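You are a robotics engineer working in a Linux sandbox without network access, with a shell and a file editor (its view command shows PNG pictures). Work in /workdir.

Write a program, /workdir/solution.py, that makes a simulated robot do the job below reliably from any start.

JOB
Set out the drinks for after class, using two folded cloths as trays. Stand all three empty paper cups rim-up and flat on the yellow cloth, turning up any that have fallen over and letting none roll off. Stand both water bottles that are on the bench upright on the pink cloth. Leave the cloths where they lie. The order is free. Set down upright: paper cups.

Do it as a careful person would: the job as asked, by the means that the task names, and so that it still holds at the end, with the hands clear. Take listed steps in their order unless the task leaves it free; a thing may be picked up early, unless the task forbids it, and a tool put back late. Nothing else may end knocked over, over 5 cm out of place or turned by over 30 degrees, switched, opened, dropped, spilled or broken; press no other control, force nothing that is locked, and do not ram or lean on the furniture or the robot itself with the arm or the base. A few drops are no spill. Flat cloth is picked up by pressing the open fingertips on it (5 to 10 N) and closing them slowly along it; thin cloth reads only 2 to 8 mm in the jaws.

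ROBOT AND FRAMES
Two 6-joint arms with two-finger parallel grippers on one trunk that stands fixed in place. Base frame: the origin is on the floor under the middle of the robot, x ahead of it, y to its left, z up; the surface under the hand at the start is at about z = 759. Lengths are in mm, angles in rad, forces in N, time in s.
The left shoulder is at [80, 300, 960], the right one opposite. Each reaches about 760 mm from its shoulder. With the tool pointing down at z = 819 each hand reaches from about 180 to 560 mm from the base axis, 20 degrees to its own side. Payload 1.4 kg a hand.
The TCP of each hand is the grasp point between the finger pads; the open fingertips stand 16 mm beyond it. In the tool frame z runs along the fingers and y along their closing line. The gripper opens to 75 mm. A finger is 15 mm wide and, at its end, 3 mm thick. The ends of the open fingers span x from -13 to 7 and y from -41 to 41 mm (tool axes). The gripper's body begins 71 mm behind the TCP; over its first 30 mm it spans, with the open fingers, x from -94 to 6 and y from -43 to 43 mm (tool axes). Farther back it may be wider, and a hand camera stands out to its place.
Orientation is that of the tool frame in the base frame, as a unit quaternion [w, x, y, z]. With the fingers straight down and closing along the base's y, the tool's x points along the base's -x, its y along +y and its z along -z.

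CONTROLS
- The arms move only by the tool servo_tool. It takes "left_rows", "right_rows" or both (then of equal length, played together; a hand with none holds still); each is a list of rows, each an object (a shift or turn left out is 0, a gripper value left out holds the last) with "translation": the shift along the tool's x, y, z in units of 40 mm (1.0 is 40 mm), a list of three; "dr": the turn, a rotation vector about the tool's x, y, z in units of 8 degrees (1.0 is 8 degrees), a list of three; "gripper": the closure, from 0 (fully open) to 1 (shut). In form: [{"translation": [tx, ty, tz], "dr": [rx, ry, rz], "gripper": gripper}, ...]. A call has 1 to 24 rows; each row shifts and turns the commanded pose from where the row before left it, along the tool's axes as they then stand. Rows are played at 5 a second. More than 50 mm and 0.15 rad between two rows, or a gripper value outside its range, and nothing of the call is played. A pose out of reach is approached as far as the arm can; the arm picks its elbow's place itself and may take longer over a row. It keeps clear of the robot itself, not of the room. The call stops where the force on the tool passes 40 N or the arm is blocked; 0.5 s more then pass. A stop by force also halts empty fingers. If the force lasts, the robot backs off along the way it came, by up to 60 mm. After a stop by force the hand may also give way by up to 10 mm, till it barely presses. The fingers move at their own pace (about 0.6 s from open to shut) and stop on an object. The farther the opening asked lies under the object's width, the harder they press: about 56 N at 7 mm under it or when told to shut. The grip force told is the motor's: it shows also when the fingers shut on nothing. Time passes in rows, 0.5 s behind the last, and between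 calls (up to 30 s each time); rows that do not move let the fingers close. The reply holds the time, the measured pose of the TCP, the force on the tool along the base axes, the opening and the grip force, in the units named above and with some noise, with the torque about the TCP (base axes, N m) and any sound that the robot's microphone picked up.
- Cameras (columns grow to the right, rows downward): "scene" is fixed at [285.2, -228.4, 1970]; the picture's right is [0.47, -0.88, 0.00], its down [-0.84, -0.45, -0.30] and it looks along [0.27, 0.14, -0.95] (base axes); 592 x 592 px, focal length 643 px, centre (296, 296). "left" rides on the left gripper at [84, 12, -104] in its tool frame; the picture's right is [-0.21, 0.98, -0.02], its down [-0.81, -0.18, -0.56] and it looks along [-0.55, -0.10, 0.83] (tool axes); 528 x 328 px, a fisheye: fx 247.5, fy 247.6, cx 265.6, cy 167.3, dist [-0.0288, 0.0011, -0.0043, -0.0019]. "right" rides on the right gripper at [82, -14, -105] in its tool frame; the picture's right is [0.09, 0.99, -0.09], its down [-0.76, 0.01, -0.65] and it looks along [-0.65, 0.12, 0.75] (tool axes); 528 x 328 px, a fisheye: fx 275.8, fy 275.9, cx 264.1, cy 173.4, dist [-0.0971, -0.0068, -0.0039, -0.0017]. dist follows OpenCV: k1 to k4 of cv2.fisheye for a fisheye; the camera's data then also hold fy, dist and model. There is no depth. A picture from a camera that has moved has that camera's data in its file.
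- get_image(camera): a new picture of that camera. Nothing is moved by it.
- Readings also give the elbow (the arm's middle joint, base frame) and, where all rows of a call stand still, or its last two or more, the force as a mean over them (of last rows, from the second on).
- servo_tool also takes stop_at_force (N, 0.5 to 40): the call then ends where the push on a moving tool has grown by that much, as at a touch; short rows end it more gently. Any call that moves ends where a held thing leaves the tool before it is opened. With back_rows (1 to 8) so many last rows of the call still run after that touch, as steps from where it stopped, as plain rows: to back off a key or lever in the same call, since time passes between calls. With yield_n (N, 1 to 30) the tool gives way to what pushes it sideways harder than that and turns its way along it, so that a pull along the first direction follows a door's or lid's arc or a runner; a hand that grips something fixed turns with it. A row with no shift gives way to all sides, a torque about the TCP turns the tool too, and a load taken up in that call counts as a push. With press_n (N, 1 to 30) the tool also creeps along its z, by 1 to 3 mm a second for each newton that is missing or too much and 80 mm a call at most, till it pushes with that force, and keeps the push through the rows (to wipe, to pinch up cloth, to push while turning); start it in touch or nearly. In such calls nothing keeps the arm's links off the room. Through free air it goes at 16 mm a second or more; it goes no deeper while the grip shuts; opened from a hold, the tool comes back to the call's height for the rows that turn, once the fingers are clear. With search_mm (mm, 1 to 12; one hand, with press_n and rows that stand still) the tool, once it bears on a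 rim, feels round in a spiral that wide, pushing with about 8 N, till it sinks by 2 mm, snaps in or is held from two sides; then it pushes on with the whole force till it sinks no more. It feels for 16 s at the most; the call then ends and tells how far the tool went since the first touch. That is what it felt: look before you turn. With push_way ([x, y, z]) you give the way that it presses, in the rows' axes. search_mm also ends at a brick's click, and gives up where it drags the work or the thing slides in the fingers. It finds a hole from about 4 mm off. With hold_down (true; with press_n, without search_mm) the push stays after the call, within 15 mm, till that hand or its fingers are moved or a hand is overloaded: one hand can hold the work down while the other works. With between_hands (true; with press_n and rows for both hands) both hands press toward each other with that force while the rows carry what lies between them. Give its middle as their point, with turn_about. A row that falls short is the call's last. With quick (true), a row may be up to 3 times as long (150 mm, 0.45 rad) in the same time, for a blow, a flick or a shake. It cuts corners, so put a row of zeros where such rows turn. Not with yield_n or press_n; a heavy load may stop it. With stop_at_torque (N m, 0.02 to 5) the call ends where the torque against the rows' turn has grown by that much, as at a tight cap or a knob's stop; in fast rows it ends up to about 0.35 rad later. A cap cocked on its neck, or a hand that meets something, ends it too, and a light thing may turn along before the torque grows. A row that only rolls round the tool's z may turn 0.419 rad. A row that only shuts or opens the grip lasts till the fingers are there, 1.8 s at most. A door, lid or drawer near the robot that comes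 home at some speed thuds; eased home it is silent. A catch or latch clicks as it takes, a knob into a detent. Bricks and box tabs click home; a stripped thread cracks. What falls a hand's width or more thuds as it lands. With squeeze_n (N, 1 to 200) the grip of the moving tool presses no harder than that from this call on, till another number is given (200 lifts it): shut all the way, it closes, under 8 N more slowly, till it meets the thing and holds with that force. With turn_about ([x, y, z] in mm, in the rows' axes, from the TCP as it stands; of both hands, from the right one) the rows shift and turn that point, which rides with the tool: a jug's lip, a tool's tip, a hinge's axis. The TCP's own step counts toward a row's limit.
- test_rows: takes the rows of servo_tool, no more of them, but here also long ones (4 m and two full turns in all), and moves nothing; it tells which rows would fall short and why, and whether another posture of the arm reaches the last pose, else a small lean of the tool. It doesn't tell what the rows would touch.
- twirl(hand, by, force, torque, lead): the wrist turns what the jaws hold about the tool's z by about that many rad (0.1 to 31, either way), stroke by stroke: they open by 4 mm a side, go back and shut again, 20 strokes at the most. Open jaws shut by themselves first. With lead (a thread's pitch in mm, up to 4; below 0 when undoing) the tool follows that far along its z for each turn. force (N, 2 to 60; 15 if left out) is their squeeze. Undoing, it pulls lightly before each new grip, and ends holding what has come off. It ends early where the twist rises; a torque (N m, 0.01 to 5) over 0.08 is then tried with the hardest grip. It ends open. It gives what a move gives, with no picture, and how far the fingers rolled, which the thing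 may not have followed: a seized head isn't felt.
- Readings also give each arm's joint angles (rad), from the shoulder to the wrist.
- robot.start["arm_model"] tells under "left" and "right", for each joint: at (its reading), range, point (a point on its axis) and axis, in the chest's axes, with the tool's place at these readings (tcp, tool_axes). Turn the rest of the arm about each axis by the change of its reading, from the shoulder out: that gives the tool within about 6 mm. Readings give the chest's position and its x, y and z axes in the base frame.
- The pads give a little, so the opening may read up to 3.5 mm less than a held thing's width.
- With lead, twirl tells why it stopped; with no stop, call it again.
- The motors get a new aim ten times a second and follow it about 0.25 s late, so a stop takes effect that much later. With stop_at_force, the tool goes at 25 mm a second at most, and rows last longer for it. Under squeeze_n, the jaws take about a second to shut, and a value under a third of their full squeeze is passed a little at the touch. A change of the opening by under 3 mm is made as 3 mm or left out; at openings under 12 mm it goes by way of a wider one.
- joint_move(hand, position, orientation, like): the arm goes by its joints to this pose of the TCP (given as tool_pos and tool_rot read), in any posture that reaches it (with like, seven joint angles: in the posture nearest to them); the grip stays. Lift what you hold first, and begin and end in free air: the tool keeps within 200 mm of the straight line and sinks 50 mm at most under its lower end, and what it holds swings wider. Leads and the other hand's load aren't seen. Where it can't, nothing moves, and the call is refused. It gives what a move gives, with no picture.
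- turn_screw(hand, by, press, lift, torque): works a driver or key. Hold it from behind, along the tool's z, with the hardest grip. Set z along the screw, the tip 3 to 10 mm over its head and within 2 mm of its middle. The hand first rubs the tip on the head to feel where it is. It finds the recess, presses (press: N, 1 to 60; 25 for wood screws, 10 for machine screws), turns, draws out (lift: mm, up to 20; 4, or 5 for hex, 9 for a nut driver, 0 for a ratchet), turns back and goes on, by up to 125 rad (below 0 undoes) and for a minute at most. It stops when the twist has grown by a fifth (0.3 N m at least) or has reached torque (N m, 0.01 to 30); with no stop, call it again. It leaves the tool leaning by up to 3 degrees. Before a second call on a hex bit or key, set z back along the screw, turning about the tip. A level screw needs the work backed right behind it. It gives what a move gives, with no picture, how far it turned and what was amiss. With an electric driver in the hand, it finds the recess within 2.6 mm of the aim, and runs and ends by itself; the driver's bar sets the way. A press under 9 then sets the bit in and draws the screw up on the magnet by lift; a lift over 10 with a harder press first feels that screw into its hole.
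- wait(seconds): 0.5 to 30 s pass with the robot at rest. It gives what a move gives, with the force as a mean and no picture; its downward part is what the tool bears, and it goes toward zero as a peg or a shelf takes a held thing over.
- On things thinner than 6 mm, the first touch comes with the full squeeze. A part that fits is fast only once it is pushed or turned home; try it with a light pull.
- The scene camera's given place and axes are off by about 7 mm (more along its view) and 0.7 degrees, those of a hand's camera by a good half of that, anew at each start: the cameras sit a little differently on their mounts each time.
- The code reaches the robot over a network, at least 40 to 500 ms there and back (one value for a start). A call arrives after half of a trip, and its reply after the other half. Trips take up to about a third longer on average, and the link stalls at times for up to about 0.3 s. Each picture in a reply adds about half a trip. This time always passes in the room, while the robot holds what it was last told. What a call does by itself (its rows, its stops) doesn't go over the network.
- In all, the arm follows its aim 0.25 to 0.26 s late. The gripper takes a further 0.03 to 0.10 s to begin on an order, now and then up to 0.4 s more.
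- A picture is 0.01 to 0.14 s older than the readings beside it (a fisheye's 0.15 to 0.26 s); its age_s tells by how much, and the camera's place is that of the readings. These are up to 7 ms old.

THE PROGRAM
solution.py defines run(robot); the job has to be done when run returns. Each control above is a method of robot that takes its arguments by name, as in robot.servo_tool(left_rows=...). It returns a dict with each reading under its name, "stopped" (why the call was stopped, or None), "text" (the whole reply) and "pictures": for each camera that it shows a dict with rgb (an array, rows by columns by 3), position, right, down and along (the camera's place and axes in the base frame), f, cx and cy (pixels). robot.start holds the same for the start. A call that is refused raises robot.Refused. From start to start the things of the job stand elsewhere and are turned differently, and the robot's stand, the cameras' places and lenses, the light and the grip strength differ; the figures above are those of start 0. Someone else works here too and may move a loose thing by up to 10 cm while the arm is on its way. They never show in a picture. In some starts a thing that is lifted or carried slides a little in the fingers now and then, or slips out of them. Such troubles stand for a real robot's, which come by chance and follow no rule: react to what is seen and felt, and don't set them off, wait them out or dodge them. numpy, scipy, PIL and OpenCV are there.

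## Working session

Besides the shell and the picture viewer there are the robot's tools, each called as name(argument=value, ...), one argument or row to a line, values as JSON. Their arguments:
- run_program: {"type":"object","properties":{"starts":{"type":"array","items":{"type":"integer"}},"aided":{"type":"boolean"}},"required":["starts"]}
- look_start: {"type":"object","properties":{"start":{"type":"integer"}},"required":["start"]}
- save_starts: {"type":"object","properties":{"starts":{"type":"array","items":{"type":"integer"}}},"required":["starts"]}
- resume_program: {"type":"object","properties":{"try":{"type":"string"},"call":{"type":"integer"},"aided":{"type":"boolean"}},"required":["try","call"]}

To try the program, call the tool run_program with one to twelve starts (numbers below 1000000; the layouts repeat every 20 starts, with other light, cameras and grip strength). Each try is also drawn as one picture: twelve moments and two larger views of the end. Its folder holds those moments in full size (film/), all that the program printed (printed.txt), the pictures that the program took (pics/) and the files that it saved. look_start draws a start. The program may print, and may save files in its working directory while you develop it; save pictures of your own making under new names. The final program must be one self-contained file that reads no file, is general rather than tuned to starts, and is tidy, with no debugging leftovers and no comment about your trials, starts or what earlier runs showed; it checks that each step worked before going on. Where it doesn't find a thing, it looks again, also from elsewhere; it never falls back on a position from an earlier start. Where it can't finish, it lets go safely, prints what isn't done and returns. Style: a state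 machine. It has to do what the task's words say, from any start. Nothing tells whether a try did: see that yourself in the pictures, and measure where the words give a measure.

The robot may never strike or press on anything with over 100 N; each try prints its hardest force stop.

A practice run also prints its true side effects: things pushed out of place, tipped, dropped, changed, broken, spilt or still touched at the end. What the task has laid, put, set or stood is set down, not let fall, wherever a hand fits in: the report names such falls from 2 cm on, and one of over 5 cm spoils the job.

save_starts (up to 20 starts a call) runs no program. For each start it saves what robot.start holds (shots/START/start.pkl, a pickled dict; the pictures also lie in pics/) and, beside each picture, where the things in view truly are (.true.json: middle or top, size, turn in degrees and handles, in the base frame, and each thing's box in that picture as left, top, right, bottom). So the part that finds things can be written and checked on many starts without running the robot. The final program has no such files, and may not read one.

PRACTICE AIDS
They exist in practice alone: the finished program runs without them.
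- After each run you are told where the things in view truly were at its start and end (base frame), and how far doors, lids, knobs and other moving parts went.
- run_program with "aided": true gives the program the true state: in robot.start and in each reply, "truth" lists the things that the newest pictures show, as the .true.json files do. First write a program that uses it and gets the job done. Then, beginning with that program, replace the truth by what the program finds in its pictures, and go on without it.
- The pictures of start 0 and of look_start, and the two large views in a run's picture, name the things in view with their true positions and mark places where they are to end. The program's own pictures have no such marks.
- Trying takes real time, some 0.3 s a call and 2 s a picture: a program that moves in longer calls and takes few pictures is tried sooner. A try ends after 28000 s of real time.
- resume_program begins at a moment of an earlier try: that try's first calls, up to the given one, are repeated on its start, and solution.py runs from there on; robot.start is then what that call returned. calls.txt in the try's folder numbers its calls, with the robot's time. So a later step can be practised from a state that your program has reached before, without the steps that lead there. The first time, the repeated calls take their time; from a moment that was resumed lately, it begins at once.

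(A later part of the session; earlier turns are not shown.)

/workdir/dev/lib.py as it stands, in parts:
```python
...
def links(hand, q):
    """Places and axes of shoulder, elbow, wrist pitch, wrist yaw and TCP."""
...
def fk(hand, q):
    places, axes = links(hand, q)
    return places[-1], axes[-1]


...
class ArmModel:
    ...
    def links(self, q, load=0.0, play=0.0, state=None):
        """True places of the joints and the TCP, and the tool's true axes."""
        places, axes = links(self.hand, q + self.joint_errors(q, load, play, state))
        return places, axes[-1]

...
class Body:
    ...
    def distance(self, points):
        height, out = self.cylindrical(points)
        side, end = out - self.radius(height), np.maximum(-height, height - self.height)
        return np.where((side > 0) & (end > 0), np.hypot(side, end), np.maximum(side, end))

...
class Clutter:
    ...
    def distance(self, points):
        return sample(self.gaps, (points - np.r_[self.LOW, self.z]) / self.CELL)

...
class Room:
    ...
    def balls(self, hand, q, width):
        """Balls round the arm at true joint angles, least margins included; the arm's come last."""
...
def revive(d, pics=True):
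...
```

```bash
cd /workdir && sed -n 204,312p runs/021_start520/log.txt | cut -c1-250 | grep -v "again cup"; cat src/20_arm.py
```

```text
[316] == plan
[316] TRANSFER bottle right cap [ 649.92 -276.49  866.48] [-0.01 -0.    1.  ] -> [320.    15.   866.65] [0. 0. 1.] z in thing [ 0.71  0.   -0.71] 0.06
[316] == reach
[316]    way 30 714.08 16.72 16.72
[334]    locate left 17 0.15 [-0.16  0.05  0.12] [-0.01  0.    0.04]
[334]    locate right 71 0.24 [ 0.47 -0.63 -0.73] [-0.03  0.07  0.13]
[334]    again bottle [-0.47  0.36  0.21] 0.12 tilt 0.28 low -0.11 share 0.9 0.9 like 0.85
[334]       vs truth [-0.55 -0.13  1.69] tilt 0 [758.0, 971.0] [650.0, -276.0, 865.0]
[334]       look 13
[334]       vs truth [0.39 0.39 1.07] tilt 82 [724.0, 872.0] [634.0, -396.0, 798.0]
[334]       vs truth [0.5  0.26 0.26] tilt 0 [759.0, 867.0] [653.0, -93.0, 813.0]
[334]    again bottle [0.18 0.31 0.15] 0.13 tilt 1.83 low 7.06 share 0.74 0.74 like 0.82
[334]       vs truth [ 0.25 -0.06 -3.08] tilt 2 [771.0, 986.0] [508.0, 299.0, 878.0]
[334]       vs truth [0.66 0.24 0.7 ] tilt 2 [772.0, 885.0] [514.0, 74.0, 828.0]
[341]    locate left 17 0.17 [-0.14  0.    0.12] [-0.01 -0.    0.02]
[341]    locate right 45 0.22 [-0.1  -0.24  0.12] [0.01 0.02 0.05]
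[341]    again bottle [-0.04  0.61  0.31] 0.3 tilt 0.33 low -0.04 share 0.77 0.77 like 0.31
[341]       vs truth [-0.12  0.12  1.79] tilt 0 [758.0, 971.0] [650.0, -276.0, 865.0]
[341]       look 14
[341]       vs truth [0.19 0.07 1.06] tilt 82 [724.0, 872.0] [634.0, -396.0, 798.0]
[341]       vs truth [0.62 0.61 0.43] tilt 0 [759.0, 867.0] [653.0, -93.0, 813.0]
[341]    again bottle [0.2  0.29 0.15] 0.15 tilt 1.84 low 7.06 share 0.74 0.74 like 0.82
[341]       vs truth [ 0.28 -0.08 -3.07] tilt 2 [771.0, 986.0] [508.0, 299.0, 878.0]
[341]       vs truth [0.81 0.21 0.69] tilt 2 [772.0, 885.0] [514.0, 74.0, 828.0]
[341]    again bottle [-0.04  0.61  0.31] 0.3 tilt 0.33 low -0.04 share 0.77 0.77 like 0.31
[341]       vs truth [-0.12  0.12  1.79] tilt 0 [758.0, 971.0] [650.0, -276.0, 865.0]
[341] == grasp
[348]    glide [-2.7 -1.9 -0.3] rot [ 0.3  0.6 -0.2] q [ 0.03  0.61  1.16  0.55 -0.    0.04]
[350]    glide [-0.8 -2.1  0.4] rot [ 0.2  0.1 -0.4] q [ 0.04  0.67  1.15  0.48 -0.01  0.04]
[353] closed 30.4 [ 1.04 -1.39  1.52]
[353] == lift
[355]    glide [ -7.    0.2 -14.6] rot [-0.2  2.2  0. ] q [ 0.03  0.67  1.12  0.54 -0.01  0.04]
[355]    load 1.52
[357]    glide [-10.2  -1.1 -14.1] rot [-0.3  3.  -0.2] q [ 0.04  0.67  1.09  0.59 -0.01  0.04]
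[357]    load 3.69
[359]    glide [-1.6  0.1 -6. ] rot [0.1 0.5 0. ] q [ 0.03  0.67  1.06  0.57 -0.01  0.04]
[359]    load 3.62
[361]    glide [-3.3 -1.1 -6.2] rot [ 0.1  1.1 -0.2] q [ 0.04  0.68  1.02  0.61 -0.01  0.04]
[361]    locate left 17 0.15 [-0.08 -0.01  0.07] [-0. -0.  0.]
[361]    locate right 49 0.18 [ 0.15 -0.18  0.41] [ 0.   -0.11  0.04]
[361]    again bottle [1.03 0.54 1.27] 1.22 tilt 0.85 low 27.27 share 0.63 0.63 like 0
[361]       vs truth [-1.81  0.67  2.4 ] tilt 1 [785.0, 999.0] [648.0, -277.0, 892.0]
[361]       look 15
[361]       vs truth [0.16 0.12 1.05] tilt 82 [724.0, 872.0] [634.0, -396.0, 798.0]
[361]       vs truth [0.56 0.65 0.44] tilt 0 [759.0, 867.0] [653.0, -93.0, 813.0]
[361]    again bottle [0.17 0.23 0.14] 0.13 tilt 1.81 low 7.06 share 0.74 0.74 like 0.89
[361]       vs truth [ 0.25 -0.14 -3.08] tilt 2 [771.0, 986.0] [508.0, 299.0, 878.0]
[361]       vs truth [0.79 0.16 0.71] tilt 2 [772.0, 885.0] [514.0, 74.0, 828.0]
[361] == carry
[361]    way 34 916.59 26.97 24.17
[371]    locate left 17 0.19 [-0.08 -0.01  0.08] [0.   0.   0.01]
[371]    again bottle [-0.75  4.82 -0.48] 4.9 tilt 5.52 low 33.45 share 0.62 0.71 like 0.46
[371]       vs truth [-0.45  2.76  1.72] tilt 1 [793.0, 1008.0] [325.0, 19.0, 901.0]
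[371]       look 16
[371]       vs truth [0.33 0.06 1.14] tilt 82 [724.0, 872.0] [634.0, -396.0, 798.0]
[371]       vs truth [0.37 0.11 0.2 ] tilt 0 [759.0, 867.0] [653.0, -93.0, 813.0]
[371]    again bottle [2.57 5.97 1.68] 3.91 tilt 4.41 low 7.38 share 0.66 0.74 like 0.97
[371]       vs truth [ 2.64  5.61 -1.55] tilt 2 [771.0, 986.0] [508.0, 299.0, 878.0]
[371]       vs truth [0.85 0.24 0.77] tilt 2 [772.0, 885.0] [514.0, 74.0, 828.0]
[371] == carry
[371]    way 8 283.99 25.22 22.79
[378]    locate left 17 0.18 [-0.06 -0.02  0.04] [-0.01  0.    0.01]
[378]    locate right 23 0.27 [-0.14  0.24 -0.03] [0.08 0.07 0.07]
[378]    again bottle [1.14 1.13 2.43] 0.63 tilt 0.39 low 33.46 share 0.56 0.56 like 0.35
[378]       vs truth [0.34 2.85 5.32] tilt 4 [786.0, 1005.0] [320.0, 12.0, 895.0]
[378]       look 17
[378]       vs truth [0.33 0.05 1.15] tilt 82 [724.0, 872.0] [634.0, -396.0, 798.0]
[378]       vs truth [0.38 0.1  0.24] tilt 0 [759.0, 867.0] [653.0, -93.0, 813.0]
[378]    again bottle [2.14 6.6  1.73] 4.15 tilt 4.52 low 7.39 share 0.66 0.76 like 0.95
[378]       vs truth [ 2.22  6.24 -1.5 ] tilt 2 [771.0, 986.0] [508.0, 299.0, 878.0]
[378]       vs truth [0.69 0.21 0.71] tilt 2 [772.0, 885.0] [514.0, 74.0, 828.0]
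[378] == set_down
[386]    glide [1.9 1.5 1.9] [-1.1 -0.5 -0.7] rot [-0.2  0.2  0.3] q [ 0.72  0.22  1.67  0.79  0.62 -0.89]
[394]    glide [-0.   0.2  4.8] [-0.2  0.7  4.6] [-1.1  1.4  3.4] [-0.8  1.4  3.4] [-1.   1.5  3.5] rot [ 0.5 -0.  -0. ] q [ 0.73  0.22  1.71  0.74  0.63 -0.88]
[394] down [-0.96  3.43  3.53]
[397] unloaded [-0.36  4.7   3.74]
[397] == let_go
[399]   reply: None ["right hand out of reach, approached as far as the arm can: row 1 (row 1: the arm can't take that pose from this posture; short by 0.0 mm and 0.052 rad)"]
[399] == recover
[401] == retire
[401]    way 43 1396.09 4.21 6.9
[407] == survey
[542]    locate left 101 0.14 [ 0.02 -0.04  0.01] [ 0.06  0.08 -0.09]
[542]    locate left 119 0.14 [ 0.54 -0.42 -0.23] [-0.03  0.07 -0.08]
[542]    locate left 106 0.1 [-0.06  0.14  0.08] [ 0.04 -0.04 -0.04]
[542]    locate left 110 0.12 [-0.18  0.43  0.1 ] [-0.   -0.06  0.07]
[542]    locate left 107 0.15 [ 0.22  0.31 -0.23] [-0.05  0.03  0.01]
[542]    locate left 111 0.15 [-0.65 -0.21 -0.08] [ 0.   -0.02 -0.07]
[542]    locate left 91 0.21 [ 0.01  0.11 -0.09] [-0.02  0.05  0.02]
[542]    locate left 117 0.16 [0.28 0.09 0.27] [ 0.07 -0.04 -0.01]
[542]    locate left 115 0.13 [-0.01 -0.84  0.23] [ 0.   -0.06 -0.05]
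[542]    locate left 120 0.15 [-0.68  0.68 -0.1 ] [-0.06  0.    0.08]
[542]    locate left 20 0.21 [-0.02 -0.06  0.14] [-0.05 -0.03  0.02]
[542]    locate right 113 0.18 [ 0.43 -0.51  0.01] [0.11 0.03 0.02]
# ------------------------------------------------------------------ motion

class Stopped(Exception):
    """A move ended before its last row."""


class Arm:
    """Moves one soft arm along joint paths.

    A joint trails its aim by an amount that depends on its load and on the way
    it last turned. That lead is learnt from the readings and added to the aim.
    """

    # Per joint: constant, sag per N m, friction, friction per N m, sag per
    # N m of payload (degrees).
    LEAD = [[0, 0, 0.2, 0, 0], [0, -0.04, 0.3, 0.06, -0.72], [0, 0.05, 0.3, 0.06, -0.72],
            [0, -0.1, 0.3, 0.15, -5.7], [0, 0, 0.3, 0.1, -5.7], [0, 0, 0.3, 0.1, -5.7]]
    LEAD_DOUBT = [[0.2, 0, 0.1, 0, 0], [0.4, 0.05, 0.2, 0.03, 0.2], [0.4, 0.1, 0.2, 0.05, 0.3],
                  [0.4, 0.3, 0.2, 0.1, 1], [0.3, 0.3, 0.2, 0.1, 1], [0.3, 0, 0.2, 0.1, 1]]
    TOLERANCE = np.array([0.07, 0.08, 0.11, 0.16, 0.22, 0.4]) * DEG
    AIM_RANGE = Q_MIN - [0, 0, 0.1, 0.045, 0.05, 0.05], Q_MAX + 0.045

    def __init__(self, robot, hand):
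        self.robot, self.hand = robot, hand
        self.lead = np.array(self.LEAD, float) * DEG
        self.doubt = np.array([np.diag(d) for d in (np.array(self.LEAD_DOUBT) * DEG) ** 2])
        self.way = np.zeros(6)       # the way each joint was last driven
        self.play = np.zeros(6)      # the side of its gear play that it rests on
        self.load = 0.0
        self.q = None
        self.read(robot.start)
        self.aim = self.q.copy()

    def read(self, reply):
        j, s = reply[self.hand + "_joint angles"], SIDE[self.hand]
        q = np.array([-s * j[0], j[1], j[3], j[4], s * (j[5] - np.pi / 2), -s * j[6]])
        if self.q is not None:
            self.play = np.clip(self.play + (q - self.q) / (0.14 * DEG), -1, 1)
        self.q = q
        self.width = reply[self.hand + "_width"]
        self.force = np.array(reply[self.hand + "_force"])  #DEV

    def stance(self):
        return Stance(self.q.copy(), self.play.copy(), self.load, self.width)

    def features(self, q, way):
        own = joint_torques(self.hand, q)
        full = joint_torques(self.hand, q, self.load)
        return np.stack([np.ones_like(own), own, way, way * np.abs(full), full - own], -1)

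    def lead_at(self, q, way):
        return (self.features(q, way) * self.lead).sum(-1)

    def learn(self, sliding):
        """Kalman update of the lead of the joints that turned up to the end."""
        features = self.features(self.q, self.way)
        for j in np.flatnonzero(sliding):
            f, P = features[j], self.doubt[j]
            P[0, 0] += (0.06 * DEG) ** 2
            gain = P @ f / (f @ P @ f + (0.12 * DEG) ** 2)
            self.lead[j] += gain * (self.aim[j] - self.q[j] - f @ self.lead[j])
            P -= np.outer(gain, f @ P)

    def weigh(self):
        """Correct the load by how much more, or less, the arm sags than it should."""
        sag = self.lead[:, 4] * (joint_torques(self.hand, self.q, 1.0)
                                 - joint_torques(self.hand, self.q))
        more = self.aim - self.q - self.lead_at(self.q, self.way)
        self.load = float(np.clip(self.load + sag @ more / (sag @ sag), 0.1, 9.0))

    def send(self, aims, opening=None, **options):
        """Play joint aims, one a row."""
        aims = np.clip(bent_enough(aims, 0.39), *self.AIM_RANGE)
        p, R = fk(self.hand, np.vstack([self.aim, aims]))
        parts = np.maximum(norm(np.diff(p, axis=0)) / 47,
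                           norm(rot_log(transposed(R[:-1]) @ R[1:])) / 0.145).astype(int) + 1
        aims = np.concatenate([np.linspace(a, b, n + 1)[1:]
                               for a, b, n in zip([self.aim, *aims], aims, parts)])
        p, R = fk(self.hand, np.vstack([self.aim, aims]))
        rows = [{"translation": (R[i].T @ (p[i + 1] - p[i]) / 40).tolist(),
                 "dr": (rot_log(R[i].T @ R[i + 1]) / (8 * DEG)).tolist()}
                for i in range(len(aims))]
        if opening is not None:
            rows[0]["gripper"] = float(np.clip(1 - opening / JAW_MAX, 0, 1))
        for i in range(0, len(rows), 24):
            reply = self.robot.servo_tool(**{self.hand + "_rows": rows[i:i + 24]}, **options)
            self.read(reply)
            self.aim = aims[min(i + 24, len(rows)) - 1].copy()
            trace('servo', self, reply)  #DEV
            if reply["stopped"] or "out of reach" in reply["text"]:
                self.aim, self.way = self.q.copy(), np.zeros(6)
                raise Stopped(reply["stopped"] or "out of reach")

    def anchor(self):
        """Make the robot's commanded pose the one that is kept here. In free air only."""
        self.aim = np.clip(self.aim, Q_MIN, Q_MAX)
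        p, R = fk(self.hand, self.aim)
        q, s = self.aim.tolist(), SIDE[self.hand]
        try:
            self.read(self.robot.joint_move(
                hand=self.hand, position=p.tolist(),
                orientation=np.roll(Rotation.from_matrix(R).as_quat(), 1).tolist(),
                like=[-s * q[0], q[1], 0.0, q[2], q[3], s * q[4] + np.pi / 2, -s * q[5]]))
        except self.robot.Refused:
            log('anchor refused')  #DEV
            return

    def follow(self, path, speed=36.0, opening=None, learning=True):
        """Go through the postures of `path`, at `speed` mm a row by each, easing in and out."""
        speeds = np.repeat(np.broadcast_to(speed, len(path)), 12)
        path = np.vstack([self.q, path])
        fine = np.concatenate([np.linspace(a, b, 12, endpoint=False)
                               for a, b in zip(path, path[1:])] + [path[-1:]])
        p, R = fk(self.hand, fine)
        steps = np.max([norm(np.diff(p, axis=0)),
                        280 * norm(rot_log(transposed(R[:-1]) @ R[1:])),
                        200 * np.abs(np.diff(fine, axis=0)).max(1)], axis=0)
        along = np.r_[0, np.cumsum(steps + 1e-6)]
        marks = [0.0]
        while marks[-1] < along[-1]:
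            limit = np.min(speeds + 0.3 * np.abs(along[1:] - marks[-1]))
            marks.append(marks[-1] + min(limit, 0.3 * limit + marks[-1],
                                         1.0 + 0.45 * (along[-1] - marks[-1])))
        track = np.column_stack([np.interp(marks, along, column) for column in fine.T])
        way, turned, aims = self.way.copy(), self.q.copy(), []
        driven = np.zeros(6, bool)
        for q in track[1:]:
            moves = np.abs(q - turned) > self.TOLERANCE
            way[moves] = np.sign(q - turned)[moves]
            turned[moves] = q[moves]
            driven |= moves
            aims.append(q + self.lead_at(q, way * np.where(driven, 1, 0.5)))
        self.way = way
        before = self.q
        self.send(np.array(aims), opening)
        sliding = driven & (np.abs(self.q - before) > 2 * self.TOLERANCE)
        self.play[sliding] = way[sliding]
        trace('follow', self, path[-1])  #DEV
        if learning:
            self.learn(sliding)

    def nudge(self, goal):
        """Bring the TCP nearer to its place at `goal`. Big joints turn back only if they must."""
        error, off = fk(self.hand, goal)[0] - fk(self.hand, self.q)[0], goal - self.q
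        one_way = self.way * (np.arange(6) < 3) * (off * self.way > -0.45 * DEG)
        step = lsq_linear(np.vstack([1000 * jacobian(self.hand, self.q)[:3], 90 * np.eye(6)]),
                          0.85 * np.r_[error, 45 * off],
                          (np.where(one_way > 0, 0, -1), np.where(one_way < 0, 0, 1))).x
        way = np.where(np.abs(step) > self.TOLERANCE, np.sign(step), self.way)
        step += 0.7 * (self.lead_at(self.q, way) - self.lead_at(self.q, self.way))
        self.way = way
        self.send(np.linspace(self.aim, self.aim + step, 3)[1:])
        trace('trim', self, goal)  #DEV

    def unload(self):
        """Stop bearing the load, so that it comes to rest on what is under it."""
        before, self.load = self.lead_at(self.q, self.way), 0.0
        self.send(self.aim + np.linspace(0, self.lead_at(self.q, self.way) - before, 7)[1:])

    def jaws(self, opening, squeeze=200):
        self.send(np.tile(self.aim, (6, 1)), opening, squeeze_n=squeeze)
```

```bash
cd /workdir && awk '{ if ($0 ~ /39[0-9]\.[0-9]|40[0-7]\.[0-9]/) print }' runs/021_start520/calls.txt | cut -c1-200 | head -20; cat dev/rec1.py; python3 dev/rec1.py 021_start520 376 408 | cut -c1-260
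```

```text
189 391.3 s servo_tool
190 392.7 s servo_tool
191 394.2 s servo_tool
192 396.6 s servo_tool
193 398.8 s servo_tool
194 401.1 s servo_tool
195 406.8 s servo_tool
import sys,glob; sys.path.insert(0,'/workdir/dev')
from cal1 import *
J=revive('/workdir/runs/'+sys.argv[1]); a,b=map(float,sys.argv[2:4]); M=J['room'].models
for r in J['rec']:
    if a<=r[2]<=b:
        h=r[1]
        if r[0]=='servo': print('%.0f'%r[2],'aim',r[3],'q',r[4],'fk aim',fk(h,r[3])[0].round(),'fk q',fk(h,r[4])[0].round(),'true',M[h].pose(r[4])[0].round(),'F',r[7],'w',r[8])
        else: print('     goal',r[3],fk(h,r[3])[0].round(),M[h].pose(r[3])[0].round())
378 aim [ 0.73  0.21  1.56  0.85  0.65 -0.89] q [ 0.72  0.21  1.6   0.87  0.62 -0.88] fk aim [ 321.   32. 1019.] fk q [ 318.   20. 1002.] true [322.  14. 993.] F [-4.3 -1.7 -5.5] w 30.4
     goal [ 0.73  0.22  1.58  0.88  0.61 -0.88] [ 319.   21. 1003.] [323.  16. 993.]
385 aim [ 0.72  0.21  1.65  0.76  0.65 -0.89] q [ 0.72  0.22  1.67  0.79  0.62 -0.89] fk aim [324.  29. 993.] fk q [320.  22. 981.] true [324.  16. 971.] F [-0.2  1.4 -2.9] w 30.4
     goal [ 0.72  0.22  1.67  0.79  0.62 -0.88] [319.  20. 979.] [323.  14. 970.]
386 aim [ 0.72  0.21  1.66  0.77  0.65 -0.88] q [ 0.72  0.22  1.67  0.79  0.62 -0.89] fk aim [321.  27. 990.] fk q [318.  19. 978.] true [322.  13. 969.] F [-0.4  1.  -1.8] w 30.4
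     goal [ 0.72  0.22  1.67  0.79  0.62 -0.88] [318.  20. 979.] [322.  14. 970.]
388 aim [ 0.73  0.22  1.7   0.72  0.65 -0.89] q [ 0.72  0.22  1.7   0.76  0.62 -0.89] fk aim [321.  30. 981.] fk q [318.  21. 973.] true [322.  15. 963.] F [2.3 1.1 1.1] w 30.4
     goal [ 0.72  0.22  1.71  0.75  0.62 -0.88] [319.  20. 968.] [323.  14. 959.]
390 aim [ 0.73  0.22  1.7   0.71  0.65 -0.88] q [ 0.72  0.22  1.7   0.76  0.63 -0.88] fk aim [321.  30. 976.] fk q [318.  21. 973.] true [322.  15. 963.] F [2.1 0.1 2.1] w 30.4
     goal [ 0.72  0.23  1.71  0.75  0.62 -0.88] [318.  21. 968.] [322.  15. 959.]
391 aim [ 0.73  0.23  1.71  0.7   0.65 -0.89] q [ 0.73  0.22  1.71  0.74  0.63 -0.88] fk aim [321.  30. 973.] fk q [317.  22. 972.] true [321.  16. 962.] F [-4.  -3.8  2.5] w 30.4
     goal [ 0.72  0.23  1.71  0.75  0.62 -0.88] [318.  21. 968.] [322.  15. 959.]
393 aim [ 0.73  0.23  1.71  0.7   0.63 -0.89] q [ 0.72  0.22  1.71  0.74  0.63 -0.88] fk aim [323.  28. 969.] fk q [318.  21. 972.] true [322.  16. 962.] F [-0.5 -2.2  3.3] w 30.4
     goal [ 0.72  0.22  1.71  0.75  0.62 -0.88] [318.  21. 968.] [322.  15. 959.]
394 aim [ 0.73  0.24  1.72  0.7   0.62 -0.89] q [ 0.73  0.22  1.71  0.74  0.63 -0.88] fk aim [324.  27. 966.] fk q [317.  22. 972.] true [321.  16. 962.] F [-1.1 -2.1  3. ] w 30.4
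     goal [ 0.72  0.22  1.71  0.75  0.62 -0.88] [318.  20. 968.] [323.  14. 959.]
397 aim [ 0.73  0.25  1.74  0.73  0.6  -0.89] q [ 0.73  0.22  1.72  0.74  0.63 -0.88] fk aim [318.  17. 949.] fk q [317.  22. 971.] true [321.  16. 962.] F [-1.  -1.5  6.9] w 30.4
399 aim [ 0.73  0.25  1.74  0.73  0.6  -0.89] q [ 0.72  0.21  1.71  0.74  0.63 -0.87] fk aim [318.  17. 949.] fk q [317.  21. 972.] true [321.  16. 963.] F [-0.5  0.2 -0.1] w 56.4
401 aim [ 0.77  0.23  1.6   0.84  0.6  -0.83] q [ 0.75  0.22  1.71  0.74  0.61 -0.85] fk aim [308.  34. 997.] fk q [308.  28. 972.] true [313.  22. 963.] F [-2.8 -1.9 -1.8] w 56.4
     goal [ 0.76  0.22  1.6   0.83  0.61 -0.83] [ 310.   34. 1000.] [314.  28. 990.]
407 aim [-0.6  -0.04  1.42  1.25  0.64 -0.84] q [-0.61 -0.06  1.52  1.17  0.65 -0.86] fk aim [ 369. -422. 1120.] fk q [ 370. -427. 1097.] true [ 370. -422. 1089.] F [-0.7  1.  -2.2] w 56.4
     goal [-0.6  -0.05  1.48  1.25  0.64 -0.85] [ 362. -418. 1101.] [ 362. -413. 1093.]
```

```bash
cd /workdir && cat src/10_kin.py
```

```text
"""Stand three paper cups on the yellow cloth and two bottles on the pink one.

The hands' cameras survey the bench. Its speckles tie the pictures together,
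which calibrates the arms and gives a map on which later pictures are located.
Cups and bottles are fitted as solids of revolution. A planner picks grips,
hands and stops on the way, and a state machine (Job) moves one thing at a
time, looking before and after each step.

Lengths are in mm, angles in rad. Everything is in the base frame.
"""
import contextlib
import copy
import itertools
from collections import namedtuple

import cv2
import numpy as np
from scipy import ndimage
from scipy.optimize import least_squares, lsq_linear
from scipy.sparse.csgraph import dijkstra
from scipy.spatial.transform import Rotation

DEG = np.pi / 180
UP = np.array([0.0, 0.0, 1.0])
HANDS = ("left", "right")
SIDE = {"left": 1.0, "right": -1.0}
OTHER = {"left": "right", "right": "left"}


# ---------------------------------------------------------------- geometry

def norm(v):
    return np.sqrt(np.sum(np.square(v), axis=-1))


def unit(v):
    v = np.asarray(v, float)
    return v / np.maximum(norm(v), 1e-9)[..., None]


def turn(axis, angle):
    """Rotation matrices about the x (0), y (1) or z (2) axis."""
    angle = np.asarray(angle, float)
    i, j = (axis + 1) % 3, (axis + 2) % 3
    R = np.zeros(angle.shape + (3, 3))
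    R[..., axis, axis] = 1
    R[..., i, i] = R[..., j, j] = np.cos(angle)
    R[..., j, i] = np.sin(angle)
    R[..., i, j] = -R[..., j, i]
    return R


def rot_exp(vector):
    return Rotation.from_rotvec(np.array(vector, float)).as_matrix()


def rot_log(R):
    return Rotation.from_matrix(R).as_rotvec()


def transposed(R):
    return np.swapaxes(R, -1, -2)


def apply(R, v):
    return (R @ np.asarray(v, float)[..., None])[..., 0]


def frame_along(axis):
    """A rotation whose z is `axis`; its x points as far up as it can."""
    hint = UP if abs(axis[2]) < 0.9 else np.array([1.0, 0.0, 0.0])
    x = unit(hint - axis * (hint @ axis))
    return np.column_stack([x, np.cross(axis, x), axis])


def swing(a, b):
    """The least rotation that takes direction a to b."""
    return rot_exp(unit(np.cross(a, b)) * angle_between(a, b))


def ring(count):
    """Unit vectors evenly round the z axis."""
    return turn(2, np.arange(count) * 2 * np.pi / count)[..., 0]


def sphere(count):
    """Unit vectors evenly all round."""
    z = 1 - (2 * np.arange(count) + 1) / count
    return turn(2, 2.4 * np.arange(count))[..., 0] * np.sqrt(1 - z * z)[:, None] + np.outer(z, UP)


def angle_between(a, b):
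    return float(np.arccos(np.clip(unit(a) @ unit(b), -1, 1)))


# -------------------------------------------------------------- kinematics
# Joints: base yaw, shoulder, elbow, wrist pitch, wrist yaw, roll.

SHOULDER_OFFSET, UPPER_ARM, WRIST = 20.0, 264.0, 74.0
FOREARM = np.array([-60.0, 0.0, 245.0])
WRIST_TO_TCP = np.array([44.0, 0.0, 166.3])
Q_MIN = np.array([-1.9, -1.45, 0.46, -1.48, -1.45, -2.0])
Q_MAX = np.array([1.9, 2.0, 2.9, 1.48, 1.45, 2.0])
JAW_MAX = 75.0


def arm_root(hand):
    return np.array([60.0, 300.0 * SIDE[hand], 960.0])


def mirrored(hand, q):
    """A posture of the left arm, for either arm."""
    s = SIDE[hand]
    return np.asarray(q, float) * [s, 1, 1, 1, s, s]


def links(hand, q):
    """Places and axes of shoulder, elbow, wrist pitch, wrist yaw and TCP."""
    q = np.asarray(q, float)
    R0 = turn(2, q[..., 0])
    R1 = R0 @ turn(1, q[..., 1])
    R2 = R1 @ turn(1, q[..., 2])
    R3 = R2 @ turn(1, q[..., 3])
    R4 = R3 @ turn(0, -q[..., 4])
    R5 = R4 @ turn(2, q[..., 5])
    p1 = arm_root(hand) + SHOULDER_OFFSET * R0[..., 0]
    p2 = p1 + UPPER_ARM * R1[..., 2]
    p3 = p2 + R2 @ FOREARM
    p4 = p3 + WRIST * R3[..., 2]
    return (p1, p2, p3, p4, p4 + R5 @ WRIST_TO_TCP), (R1, R2, R3, R4, R5)


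def fk(hand, q):
    places, axes = links(hand, q)
    return places[-1], axes[-1]


def ik(hand, p, R):
    """Joints for tool poses; beyond reach the elbow comes out below its range."""
    w = p - R @ WRIST_TO_TCP - arm_root(hand)
    yaw = np.arctan2(w[..., 1], w[..., 0])
    M = turn(2, -yaw) @ R
    side = np.arcsin(np.clip(M[..., 1, 2], -1, 1))
    pitch = np.arctan2(M[..., 0, 2], M[..., 2, 2]) % (2 * np.pi)
    N = transposed(turn(1, pitch) @ turn(0, -side)) @ M
    roll = np.arctan2(N[..., 1, 0], N[..., 0, 0])
    out = np.hypot(w[..., 0], w[..., 1]) - SHOULDER_OFFSET - WRIST * np.sin(pitch)
    high = w[..., 2] - WRIST * np.cos(pitch)
    fore = norm(FOREARM)
    bend = np.arccos(np.clip((out**2 + high**2 - UPPER_ARM**2 - fore**2)
                             / (2 * UPPER_ARM * fore), -1, 1))
    shoulder = np.arctan2(out, high) - np.arctan2(fore * np.sin(bend),
                                                  UPPER_ARM + fore * np.cos(bend))
    elbow = bend + np.arctan2(-FOREARM[0], FOREARM[2])
    return np.stack([yaw, shoulder, elbow, pitch - shoulder - elbow, side, roll], -1)


def bent_enough(q, least):
    """The posture with its elbow bent this much at least; that only shortens its reach."""
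    return q + np.maximum(least - q[..., 2:3], 0) * [0, -0.49, 1, -0.51, 0, 0]


def joint_room(q):
    return np.minimum(q - Q_MIN, Q_MAX - q).min(-1)


def jacobian(hand, q):
    """Shift (m) and turn of the tool per turn of each joint."""
    (p1, p2, p3, p4, tcp), (R1, _, R3, _, R5) = links(hand, q)
    across = R1[..., 1]
    axes = np.stack([UP + 0 * tcp, across, across, across, -R3[..., 0], R5[..., 2]], -2)
    levers = np.stack([tcp - p for p in (arm_root(hand), p1, p2, p3, p4, p4)], -2)
    return transposed(np.concatenate([np.cross(axes, levers / 1000), axes], -1))


def joint_torques(hand, q, load=0.0):
    """Rough torques (N m) that gravity puts on the joints, `load` N at the TCP."""
    (p1, p2, p3, p4, tcp), (R1, _, R3, _, R5) = links(hand, q)
    weights = [(14, (p1 + p2) / 2), (10, (p2 + p3) / 2), (4.5, p4),
               (9, p4 + 70 * R5[..., 2]), (load, tcp)]
    joints = [(p1, R1[..., 1]), (p2, R1[..., 1]), (p3, R1[..., 1]),
              (p4, -R3[..., 0]), (p4, R5[..., 2])]
    torque = np.zeros(np.shape(q))
    for k, (pivot, axis) in enumerate(joints):
        lever = sum(w * (at - pivot) for w, at in weights[k:]) / 1000
        torque[..., k + 1] = lever[..., 0] * axis[..., 1] - lever[..., 1] * axis[..., 0]
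    return torque


# Sections of a finger in the tool's axes: z, its slanted edge's x, its thickness.
FINGER = np.array([[16, -8, 3], [8, -14, 4], [0, -20, 6], [-10, -29, 9], [-20, -40, 12],
                   [-31, -53, 16], [-41, -70, 20], [-51, -94, 25], [-68, -94, 27]], float)
FINGER_EDGE = 6.0


def finger_sections(width, side):
    """Points round each section of one finger."""
    return [np.array([[x, side * (width / 2 + y), z] for y in (0, thick)
                      for x in np.linspace(FINGER_EDGE, edge, 2 + int(-edge / 19))])
            for z, edge, thick in FINGER]


def hand_balls(camera):
    """Balls (x, y, z, radius) round the gripper's body and its camera, in the tool's axes."""
    eye = camera + [8.0, 0.0, -9.0]
    foot = np.array([-15.0, 0.0, eye[2]])
    return np.array([[x, y, -77, 19] for x in (-80, -44, -8) for y in (-32, 0, 32)]
                    + [[-44, 0, z, 32] for z in (-108, -138, -170)]
                    + [[*(foot + t * (eye - foot)), 9] for t in (0.2, 0.45, 0.7)] + [[*eye, 18]])


def arm_balls(places):
    """Balls round the forearm and the wrist's motors."""
    shoulder, elbow, wrist, knuckle, _ = places
    across = unit(np.cross(UP, wrist - shoulder))
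    bend = elbow + 0.06 * (wrist - elbow) + 0.23 * np.cross(wrist - elbow, across)
    out = np.cross(unit(knuckle - wrist), across)
    centres = [elbow] + [bend + t * (wrist - bend) for t in (0.1, 0.3, 0.47, 0.64, 0.8, 1)]
    centres += [wrist + 45 * out, knuckle + 45 * out, knuckle + 78 * out]
    return np.stack(centres, -2), np.array([50, 45, 34, 34, 34, 36, 46, 36, 36, 38.0])


Stance = namedtuple("Stance", "q play load width")


class ArmModel:
    """Where an arm truly is, given its readings. Its errors are found by sight.

    The joints have wrong zeros, bend and play. The readings make up for the
    TCP's shift by a rigid trim, which fades as the arm nears full stretch.
    """

    # Usual value and spread of each error.
    USUAL, SPREAD = np.hstack([
        np.array([[0, 0, 0, 0, 0, 0], [1.2, 1.2, 1.2, 3, 2.5, 3]]) * DEG,             # zeros
        np.array([[0, .04, .09, .18, .4, .4], [0, .03, .05, .12, .2, .3]]) * DEG,     # bend per N m
        np.array([[0, 0, 0, 0, 0, 0], [0, .03, .05, .12, .2, .3]]) * DEG,             # of payload
        np.array([[-.16, -.04, -.03, 0, -.04, 0], [.05] * 5 + [.1]]) * DEG,           # play by way
        np.array([[0, 0, 0, .12, .06, 0], [0, 0, 0, .12, .12, .15]]) * DEG,           # by weight
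        np.array([[0, 0, 0], [15, 15, 10]]),                                          # trim shift
        np.array([[0, -1, 0], [.5, .8, 1.3]]) * DEG,                                  # trim tilt
        np.array([[0, 0, 0], [5, 4, 6]]),                                             # camera shift
        np.array([[0, 0, 0], [.4, .4, .4]]) * DEG])                                   # camera tilt
    TRIMMED_AT = [[0, 0.46, 1.62, 1.04, 0, 0], [-0.5, 0.6, 1.5, 1.0, 0, 0]]

    def __init__(self, hand, mount):
        self.hand, self.mount = hand, mount          # the camera's pose on the tool, as told
        self.state = np.zeros(len(self.SPREAD))      # the errors, in spreads
        self.doubt = np.eye(len(self.SPREAD))
        for q in mirrored(hand, self.TRIMMED_AT):
            p = self.pose(q)[0]
            slopes = (self.pose(q, state=self.nudged())[0] - p).T / 1e-3
            gain = self.doubt @ slopes.T @ np.linalg.inv(
                slopes @ self.doubt @ slopes.T + 3.5 ** 2 * np.eye(3))
            self.state += gain @ (fk(hand, q)[0] - 1.5 * UP - p)
            self.doubt -= gain @ slopes @ self.doubt
        self.belief = self.state.copy(), np.linalg.inv(self.doubt)

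    def nudged(self):
        return self.state + 1e-3 * np.eye(len(self.state))

    def errors(self, state=None):
        values = self.USUAL + self.SPREAD * (self.state if state is None else state)
        return np.split(values, [6, 12, 18, 24, 30, 33, 36, 39], axis=-1)

    def joint_errors(self, q, load=0.0, play=0.0, state=None):
        zero, bend, more, by_way, by_weight, shift, tilt, _, _ = self.errors(state)
        own = joint_torques(self.hand, q)
        full = joint_torques(self.hand, q, load) if load else own
        errors = (zero + bend * full + more * (full - own) + by_way * play
                  + by_weight * np.tanh(full / 0.05))
        moved = shift + np.cross(tilt, fk(self.hand, q + errors)[0] - arm_root(self.hand))
        twist = np.concatenate([moved / 1000, tilt + 0 * moved], -1)
        J = jacobian(self.hand, q)
        trim = np.linalg.solve(transposed(J) @ J + 1e-4 * np.eye(6),
                               transposed(J) @ twist[..., None])[..., 0]
        return errors + trim * 0.15 / np.maximum(np.abs(trim).max(-1, keepdims=True), 0.15)

    def links(self, q, load=0.0, play=0.0, state=None):
        """True places of the joints and the TCP, and the tool's true axes."""
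        places, axes = links(self.hand, q + self.joint_errors(q, load, play, state))
        return places, axes[-1]

    def pose(self, q, load=0.0, play=0.0, state=None):
        places, R = self.links(q, load, play, state)
        return places[-1], R

    def readings(self, true, load=0.0, play=0.0, rounds=8):
        """What the joints read when they truly stand like this, short of full stretch."""
        q = bent_enough(true, 0.43)
        for _ in range(rounds):
            q = bent_enough(true - self.joint_errors(q, load, play), 0.43)
        return q

    def true_mount(self):
        shift, tilt = self.errors()[7:]
        return self.mount[0] + shift, rot_exp(tilt) @ self.mount[1]

    def camera(self, stance, mount, state=None):
        p, R = self.pose(stance.q, stance.load, stance.play, state)
        shift, tilt = self.errors(state)[7:]
        return p + apply(R, mount[0] + shift), R @ rot_exp(tilt) @ mount[1]

    def camera_slopes(self, stance, mount):
        """How the camera shifts and turns with each error."""
        p, R = self.camera(stance, mount)
        ps, Rs = self.camera(stance, mount, self.nudged())
        return np.hstack([ps - p, rot_log(Rs @ R.T)]).T / 1e-3
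```

```bash
cd /workdir && cat > /tmp/t.py <<'EOF'
import sys,glob; sys.path.insert(0,'/workdir/dev')
from cal1 import *
J=revive('/workdir/runs/021_start520'); room=J['room']
for r in J['rec']:
    if 376<=r[2]<=402 and r[0]=='servo':
        for nm,q in(('aim',r[3]),('q',r[4])):
            c,rad=room.balls(r[1],q,r[8]); d=room.distance(r[1],c)-rad; k=np.argmin(d)
            print('%.0f'%r[2],nm,np.round(q,3),k,len(d),c[k].round(),d[k].round(), 'wrist',[x.round() for x in links(r[1],q)[0][2:4]], c[-1].round())
EOF
python3 /tmp/t.py; grep -l "out of reach" runs/0{16,17,18,20,21}*/log.txt; ls dev; ls runs/019*
```

```text
378 aim [ 0.73  0.21  1.56  0.85  0.65 -0.89] 77 84 [ 208. -167. 1255.] 26.0 wrist [array([ 303.,  -83., 1229.]), array([ 330.,  -58., 1165.])] [ 381.  -13. 1204.]
378 q [ 0.72  0.21  1.6   0.87  0.62 -0.88] 77 84 [ 211. -167. 1249.] 29.0 wrist [array([ 305.,  -83., 1219.]), array([ 330.,  -61., 1153.])] [ 382.  -15. 1188.]
385 aim [ 0.72  0.21  1.66  0.76  0.65 -0.89] 77 84 [ 213. -166. 1241.] 31.0 wrist [array([ 307.,  -84., 1204.]), array([ 334.,  -60., 1139.])] [ 385.  -15. 1178.]
385 q [ 0.72  0.22  1.67  0.79  0.62 -0.89] 77 84 [ 215. -163. 1238.] 33.0 wrist [array([ 307.,  -82., 1198.]), array([ 332.,  -60., 1132.])] [ 384.  -14. 1167.]
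386 aim [ 0.72  0.21  1.66  0.77  0.65 -0.89] 77 84 [ 214. -166. 1241.] 32.0 wrist [array([ 306.,  -84., 1202.]), array([ 333.,  -61., 1138.])] [ 385.  -16. 1175.]
386 q [ 0.72  0.22  1.67  0.79  0.62 -0.89] 77 84 [ 216. -164. 1237.] 34.0 wrist [array([ 308.,  -83., 1196.]), array([ 332.,  -62., 1130.])] [ 385.  -16. 1164.]
388 aim [ 0.73  0.22  1.7   0.72  0.65 -0.89] 77 84 [ 214. -163. 1235.] 32.0 wrist [array([ 305.,  -82., 1192.]), array([ 332.,  -58., 1128.])] [ 383.  -13. 1166.]
388 q [ 0.72  0.22  1.7   0.76  0.62 -0.89] 77 84 [ 215. -163. 1234.] 33.0 wrist [array([ 306.,  -82., 1190.]), array([ 331.,  -60., 1124.])] [ 383.  -14. 1158.]
390 aim [ 0.73  0.22  1.7   0.71  0.65 -0.88] 77 84 [ 215. -162. 1233.] 33.0 wrist [array([ 306.,  -82., 1188.]), array([ 333.,  -58., 1124.])] [ 384.  -13. 1162.]
390 q [ 0.72  0.22  1.7   0.76  0.63 -0.88] 77 84 [ 215. -163. 1234.] 33.0 wrist [array([ 306.,  -82., 1190.]), array([ 331.,  -60., 1123.])] [ 383.  -14. 1158.]
391 aim [ 0.73  0.23  1.71  0.7   0.65 -0.89] 77 84 [ 216. -161. 1232.] 34.0 wrist [array([ 307.,  -81., 1185.]), array([ 333.,  -58., 1120.])] [ 384.  -12. 1158.]
391 q [ 0.73  0.22  1.71  0.74  0.63 -0.88] 77 84 [ 214. -163. 1234.] 32.0 wrist [array([ 305.,  -83., 1188.]), array([ 330.,  -60., 1122.])] [ 382.  -14. 1158.]
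393 aim [ 0.73  0.23  1.71  0.7   0.63 -0.89] 77 84 [ 217. -160. 1230.] 35.0 wrist [array([ 307.,  -81., 1183.]), array([ 334.,  -57., 1118.])] [ 385.  -12. 1155.]
393 q [ 0.72  0.22  1.71  0.74  0.63 -0.88] 77 84 [ 215. -163. 1234.] 33.0 wrist [array([ 305.,  -83., 1188.]), array([ 331.,  -61., 1122.])] [ 383.  -15. 1158.]
394 aim [ 0.73  0.24  1.72  0.7   0.62 -0.89] 77 84 [ 218. -160. 1229.] 36.0 wrist [array([ 308.,  -80., 1181.]), array([ 334.,  -57., 1116.])] [ 385.  -11. 1152.]
394 q [ 0.73  0.22  1.71  0.74  0.63 -0.88] 77 84 [ 214. -163. 1234.] 32.0 wrist [array([ 305.,  -83., 1188.]), array([ 330.,  -60., 1122.])] [ 382.  -14. 1158.]
397 aim [ 0.73  0.25  1.74  0.73  0.6  -0.89] 77 84 [ 221. -157. 1223.] 39.0 wrist [array([ 310.,  -78., 1171.]), array([ 332.,  -58., 1103.])] [ 386.  -11. 1135.]
397 q [ 0.73  0.22  1.72  0.74  0.63 -0.88] 77 84 [ 214. -163. 1233.] 32.0 wrist [array([ 305.,  -83., 1187.]), array([ 330.,  -61., 1121.])] [ 382.  -14. 1157.]
399 aim [ 0.73  0.25  1.74  0.73  0.6  -0.89] 77 84 [ 221. -157. 1223.] 39.0 wrist [array([ 310.,  -78., 1171.]), array([ 332.,  -58., 1103.])] [ 386.  -11. 1135.]
399 q [ 0.72  0.21  1.71  0.74  0.63 -0.87] 77 84 [ 214. -164. 1234.] 32.0 wrist [array([ 305.,  -84., 1188.]), array([ 330.,  -61., 1122.])] [ 382.  -15. 1158.]
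401 aim [ 0.77  0.23  1.6   0.84  0.6  -0.83] 77 84 [ 208. -157. 1246.] 26.0 wrist [array([ 298.,  -70., 1214.]), array([ 323.,  -46., 1148.])] [ 372.    2. 1184.]
401 q [ 0.75  0.22  1.71  0.74  0.61 -0.85] 77 84 [ 210. -159. 1234.] 28.0 wrist [array([ 299.,  -76., 1189.]), array([ 323.,  -53., 1123.])] [ 374.   -5. 1159.]
runs/018_start317/log.txt
runs/021_start520/log.txt
again1.py
again2.py
alarm1.py
b.py
base0.py
cal1.py
cal2.py
cal3.py
cal4.py
cal5.py
cloth0.py
cloth1.py
cloth2.py
cls.py
col1.py
det1.py
det2.py
devlib.py
ed.py
far1.py
far2.py
far3.py
fing.py
fit0.py
fit1.py
gl1.py
grip1.py
grip2.py
kin0.py
lean1.py
lib.py
looks.py
map1.py
mem1.py
mkworld.py
plan1.py
plan2.py
probe1.py
rec1.py
reg0.py
room1.py
servo_rep.py
stat1.py
sum.py
synth.py
tail_drop.py
tail_grip.py
tail_job.py
tail_jobdrop.py
tail_probe.py
tail_survey.py
tail_sweep.py
trim1.py
views0.py
watch.py
way1.py
way2.py
way3.py
why1.py
runs/019_start3:
calls.txt
film
film.png
pics
printed.txt
probe.pkl
solution.py

runs/019_start6:
calls.txt
film
film.png
pics
printed.txt
probe.pkl
solution.py
```

```bash
cd /workdir && cat > dev/letgo1.py <<'EOF'
import sys,glob; sys.path.insert(0,'/workdir/dev')
from cal1 import *
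np.set_printoptions(precision=0,suppress=True,linewidth=200)
for d in sum([sorted(glob.glob('/workdir/runs/'+a)) for a in sys.argv[1:]],[]):
    J=revive(d,False); R=[r for r in J['rec']]
    S=[(k,r) for k,r in enumerate(R) if r[0]=='servo']
    for (_,a),(_,b),(k,c) in zip(S,S[1:],S[2:]):
        h=a[1]
        if b[1]==h==c[1] and b[8]>a[8]+8 and np.allclose(a[3],b[3]) and 25<a[8]<35:
            f=lambda q:fk(h,q)[0]
            goal=R[k+1][3] if R[k+1][0]=='follow' else c[3]
            print(d[-8:],'%.0f'%b[2],'aim-q',f(a[3])-f(a[4]),'Fz',a[7][2].round(),'| open moves',f(b[4])-f(a[4]),'Fz',b[7][2].round(),'| after glide q-goal',f(c[4])-f(goal),'aim-q',f(c[3])-f(c[4]))
EOF
python3 dev/letgo1.py '021*'
```

```text
start520 228 aim-q [ 0.  1. -4.] Fz -3.0 | open moves [ 0.  0. -2.] Fz -1.0 | after glide q-goal [-2. -1. -2.] aim-q [-0. -2.  7.]
start520 399 aim-q [  1.  -5. -22.] Fz 7.0 | open moves [ 1. -1.  1.] Fz -0.0 | after glide q-goal [ -1.  -7. -28.] aim-q [-0.  7. 25.]
start520 611 aim-q [-2.  0. -6.] Fz -1.0 | open moves [0. 0. 0.] Fz 1.0 | after glide q-goal [ 1. -0. -1.] aim-q [-1.  1.  9.]
start541 286 aim-q [ 2. -1. -2.] Fz 0.0 | open moves [-1. -0. -1.] Fz 0.0 | after glide q-goal [ 1. -1. -2.] aim-q [ 0. -0.  6.]
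start541 338 aim-q [ -2.   3. -10.] Fz 1.0 | open moves [0. 0. 0.] Fz 1.0 | after glide q-goal [-1. -1. -2.] aim-q [1. 2. 9.]
start563 193 aim-q [ -3.  -1. -10.] Fz 1.0 | open moves [-2. -0. -5.] Fz 1.0 | after glide q-goal [ 0. -1.  1.] aim-q [-1.  1.  3.]
start563 325 aim-q [2. 3. 3.] Fz 1.0 | open moves [ 0.  1. -0.] Fz -1.0 | after glide q-goal [ 0.  1. -2.] aim-q [-0. -1.  6.]
start584 211 aim-q [-3.  1. -5.] Fz 0.0 | open moves [-1.  1.  0.] Fz 1.0 | after glide q-goal [-1. -1. -1.] aim-q [1. 1. 9.]
start584 288 aim-q [1. 1. 5.] Fz -0.0 | open moves [ 0.  0. -0.] Fz -1.0 | after glide q-goal [ 1. -1. -1.] aim-q [ 1. -0. -2.]
start584 620 aim-q [-1.  0. -6.] Fz 1.0 | open moves [ 0. -1.  0.] Fz 2.0 | after glide q-goal [ 3. -0.  1.] aim-q [-2. -0.  8.]
start606 377 aim-q [  0.   3. -11.] Fz 2.0 | open moves [ 0.  0. -1.] Fz 0.0 | after glide q-goal [ 0. -0. -1.] aim-q [-1.  3.  2.]
start606 519 aim-q [-4.  2.  5.] Fz -4.0 | open moves [ 1. -0. -0.] Fz -0.0 | after glide q-goal [ 1. -1. -1.] aim-q [-2.  1.  1.]
start627 180 aim-q [-4. -0. -9.] Fz 2.0 | open moves [-2. -0. -4.] Fz 1.0 | after glide q-goal [1. 0. 1.] aim-q [-1. -0.  3.]
start627 238 aim-q [ 2. -0. -4.] Fz -0.0 | open moves [0. 0. 0.] Fz 0.0 | after glide q-goal [1. 1. 2.] aim-q [-2. -3.  1.]
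start627 294 aim-q [-1.  0. -2.] Fz -0.0 | open moves [-1. -0. -1.] Fz -1.0 | after glide q-goal [-1. -1. -1.] aim-q [ 1. -1.  6.]
start650 272 aim-q [-1.  0. -3.] Fz 1.0 | open moves [ 0.  1. -1.] Fz 1.0 | after glide q-goal [ 1. -2.  2.] aim-q [-1. -0.  4.]
start650 387 aim-q [0. 1. 7.] Fz -0.0 | open moves [ 1. -1.  0.] Fz -2.0 | after glide q-goal [-1. -1. -1.] aim-q [ 0. -1. 12.]
start674 250 aim-q [ 1.  1. -3.] Fz 2.0 | open moves [ 0.  1. -1.] Fz 0.0 | after glide q-goal [ 1. -1.  2.] aim-q [ 1. -1.  7.]
start674 310 aim-q [ 1. -0. -0.] Fz -1.0 | open moves [-0.  0. -0.] Fz -0.0 | after glide q-goal [ 0.  0. -1.] aim-q [0. 0. 6.]
start674 374 aim-q [2. 1. 3.] Fz -3.0 | open moves [ 0. -1.  0.] Fz -1.0 | after glide q-goal [-0.  0.  1.] aim-q [0. 1. 5.]
start695 214 aim-q [-2. -1. -4.] Fz 2.0 | open moves [ 0. -0. -0.] Fz -0.0 | after glide q-goal [1. 0. 1.] aim-q [-1. -1.  4.]
start695 535 aim-q [-1.  0. -3.] Fz 2.0 | open moves [0. 0. 0.] Fz 3.0 | after glide q-goal [-0. -1. -2.] aim-q [0. 1. 5.]
start719 173 aim-q [ -2.  -1. -10.] Fz 2.0 | open moves [-1. -0. -1.] Fz 1.0 | after glide q-goal [ 0. -1.  1.] aim-q [-3. -2.  0.]
start719 226 aim-q [-1. -1. -6.] Fz 1.0 | open moves [-1.  0. -1.] Fz -0.0 | after glide q-goal [ 0. -1. -0.] aim-q [-3. -3.  3.]
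start719 283 aim-q [4. 0. 8.] Fz -1.0 | open moves [-1.  1. -0.] Fz -1.0 | after glide q-goal [-1. -1. -2.] aim-q [-1. -1.  8.]
```

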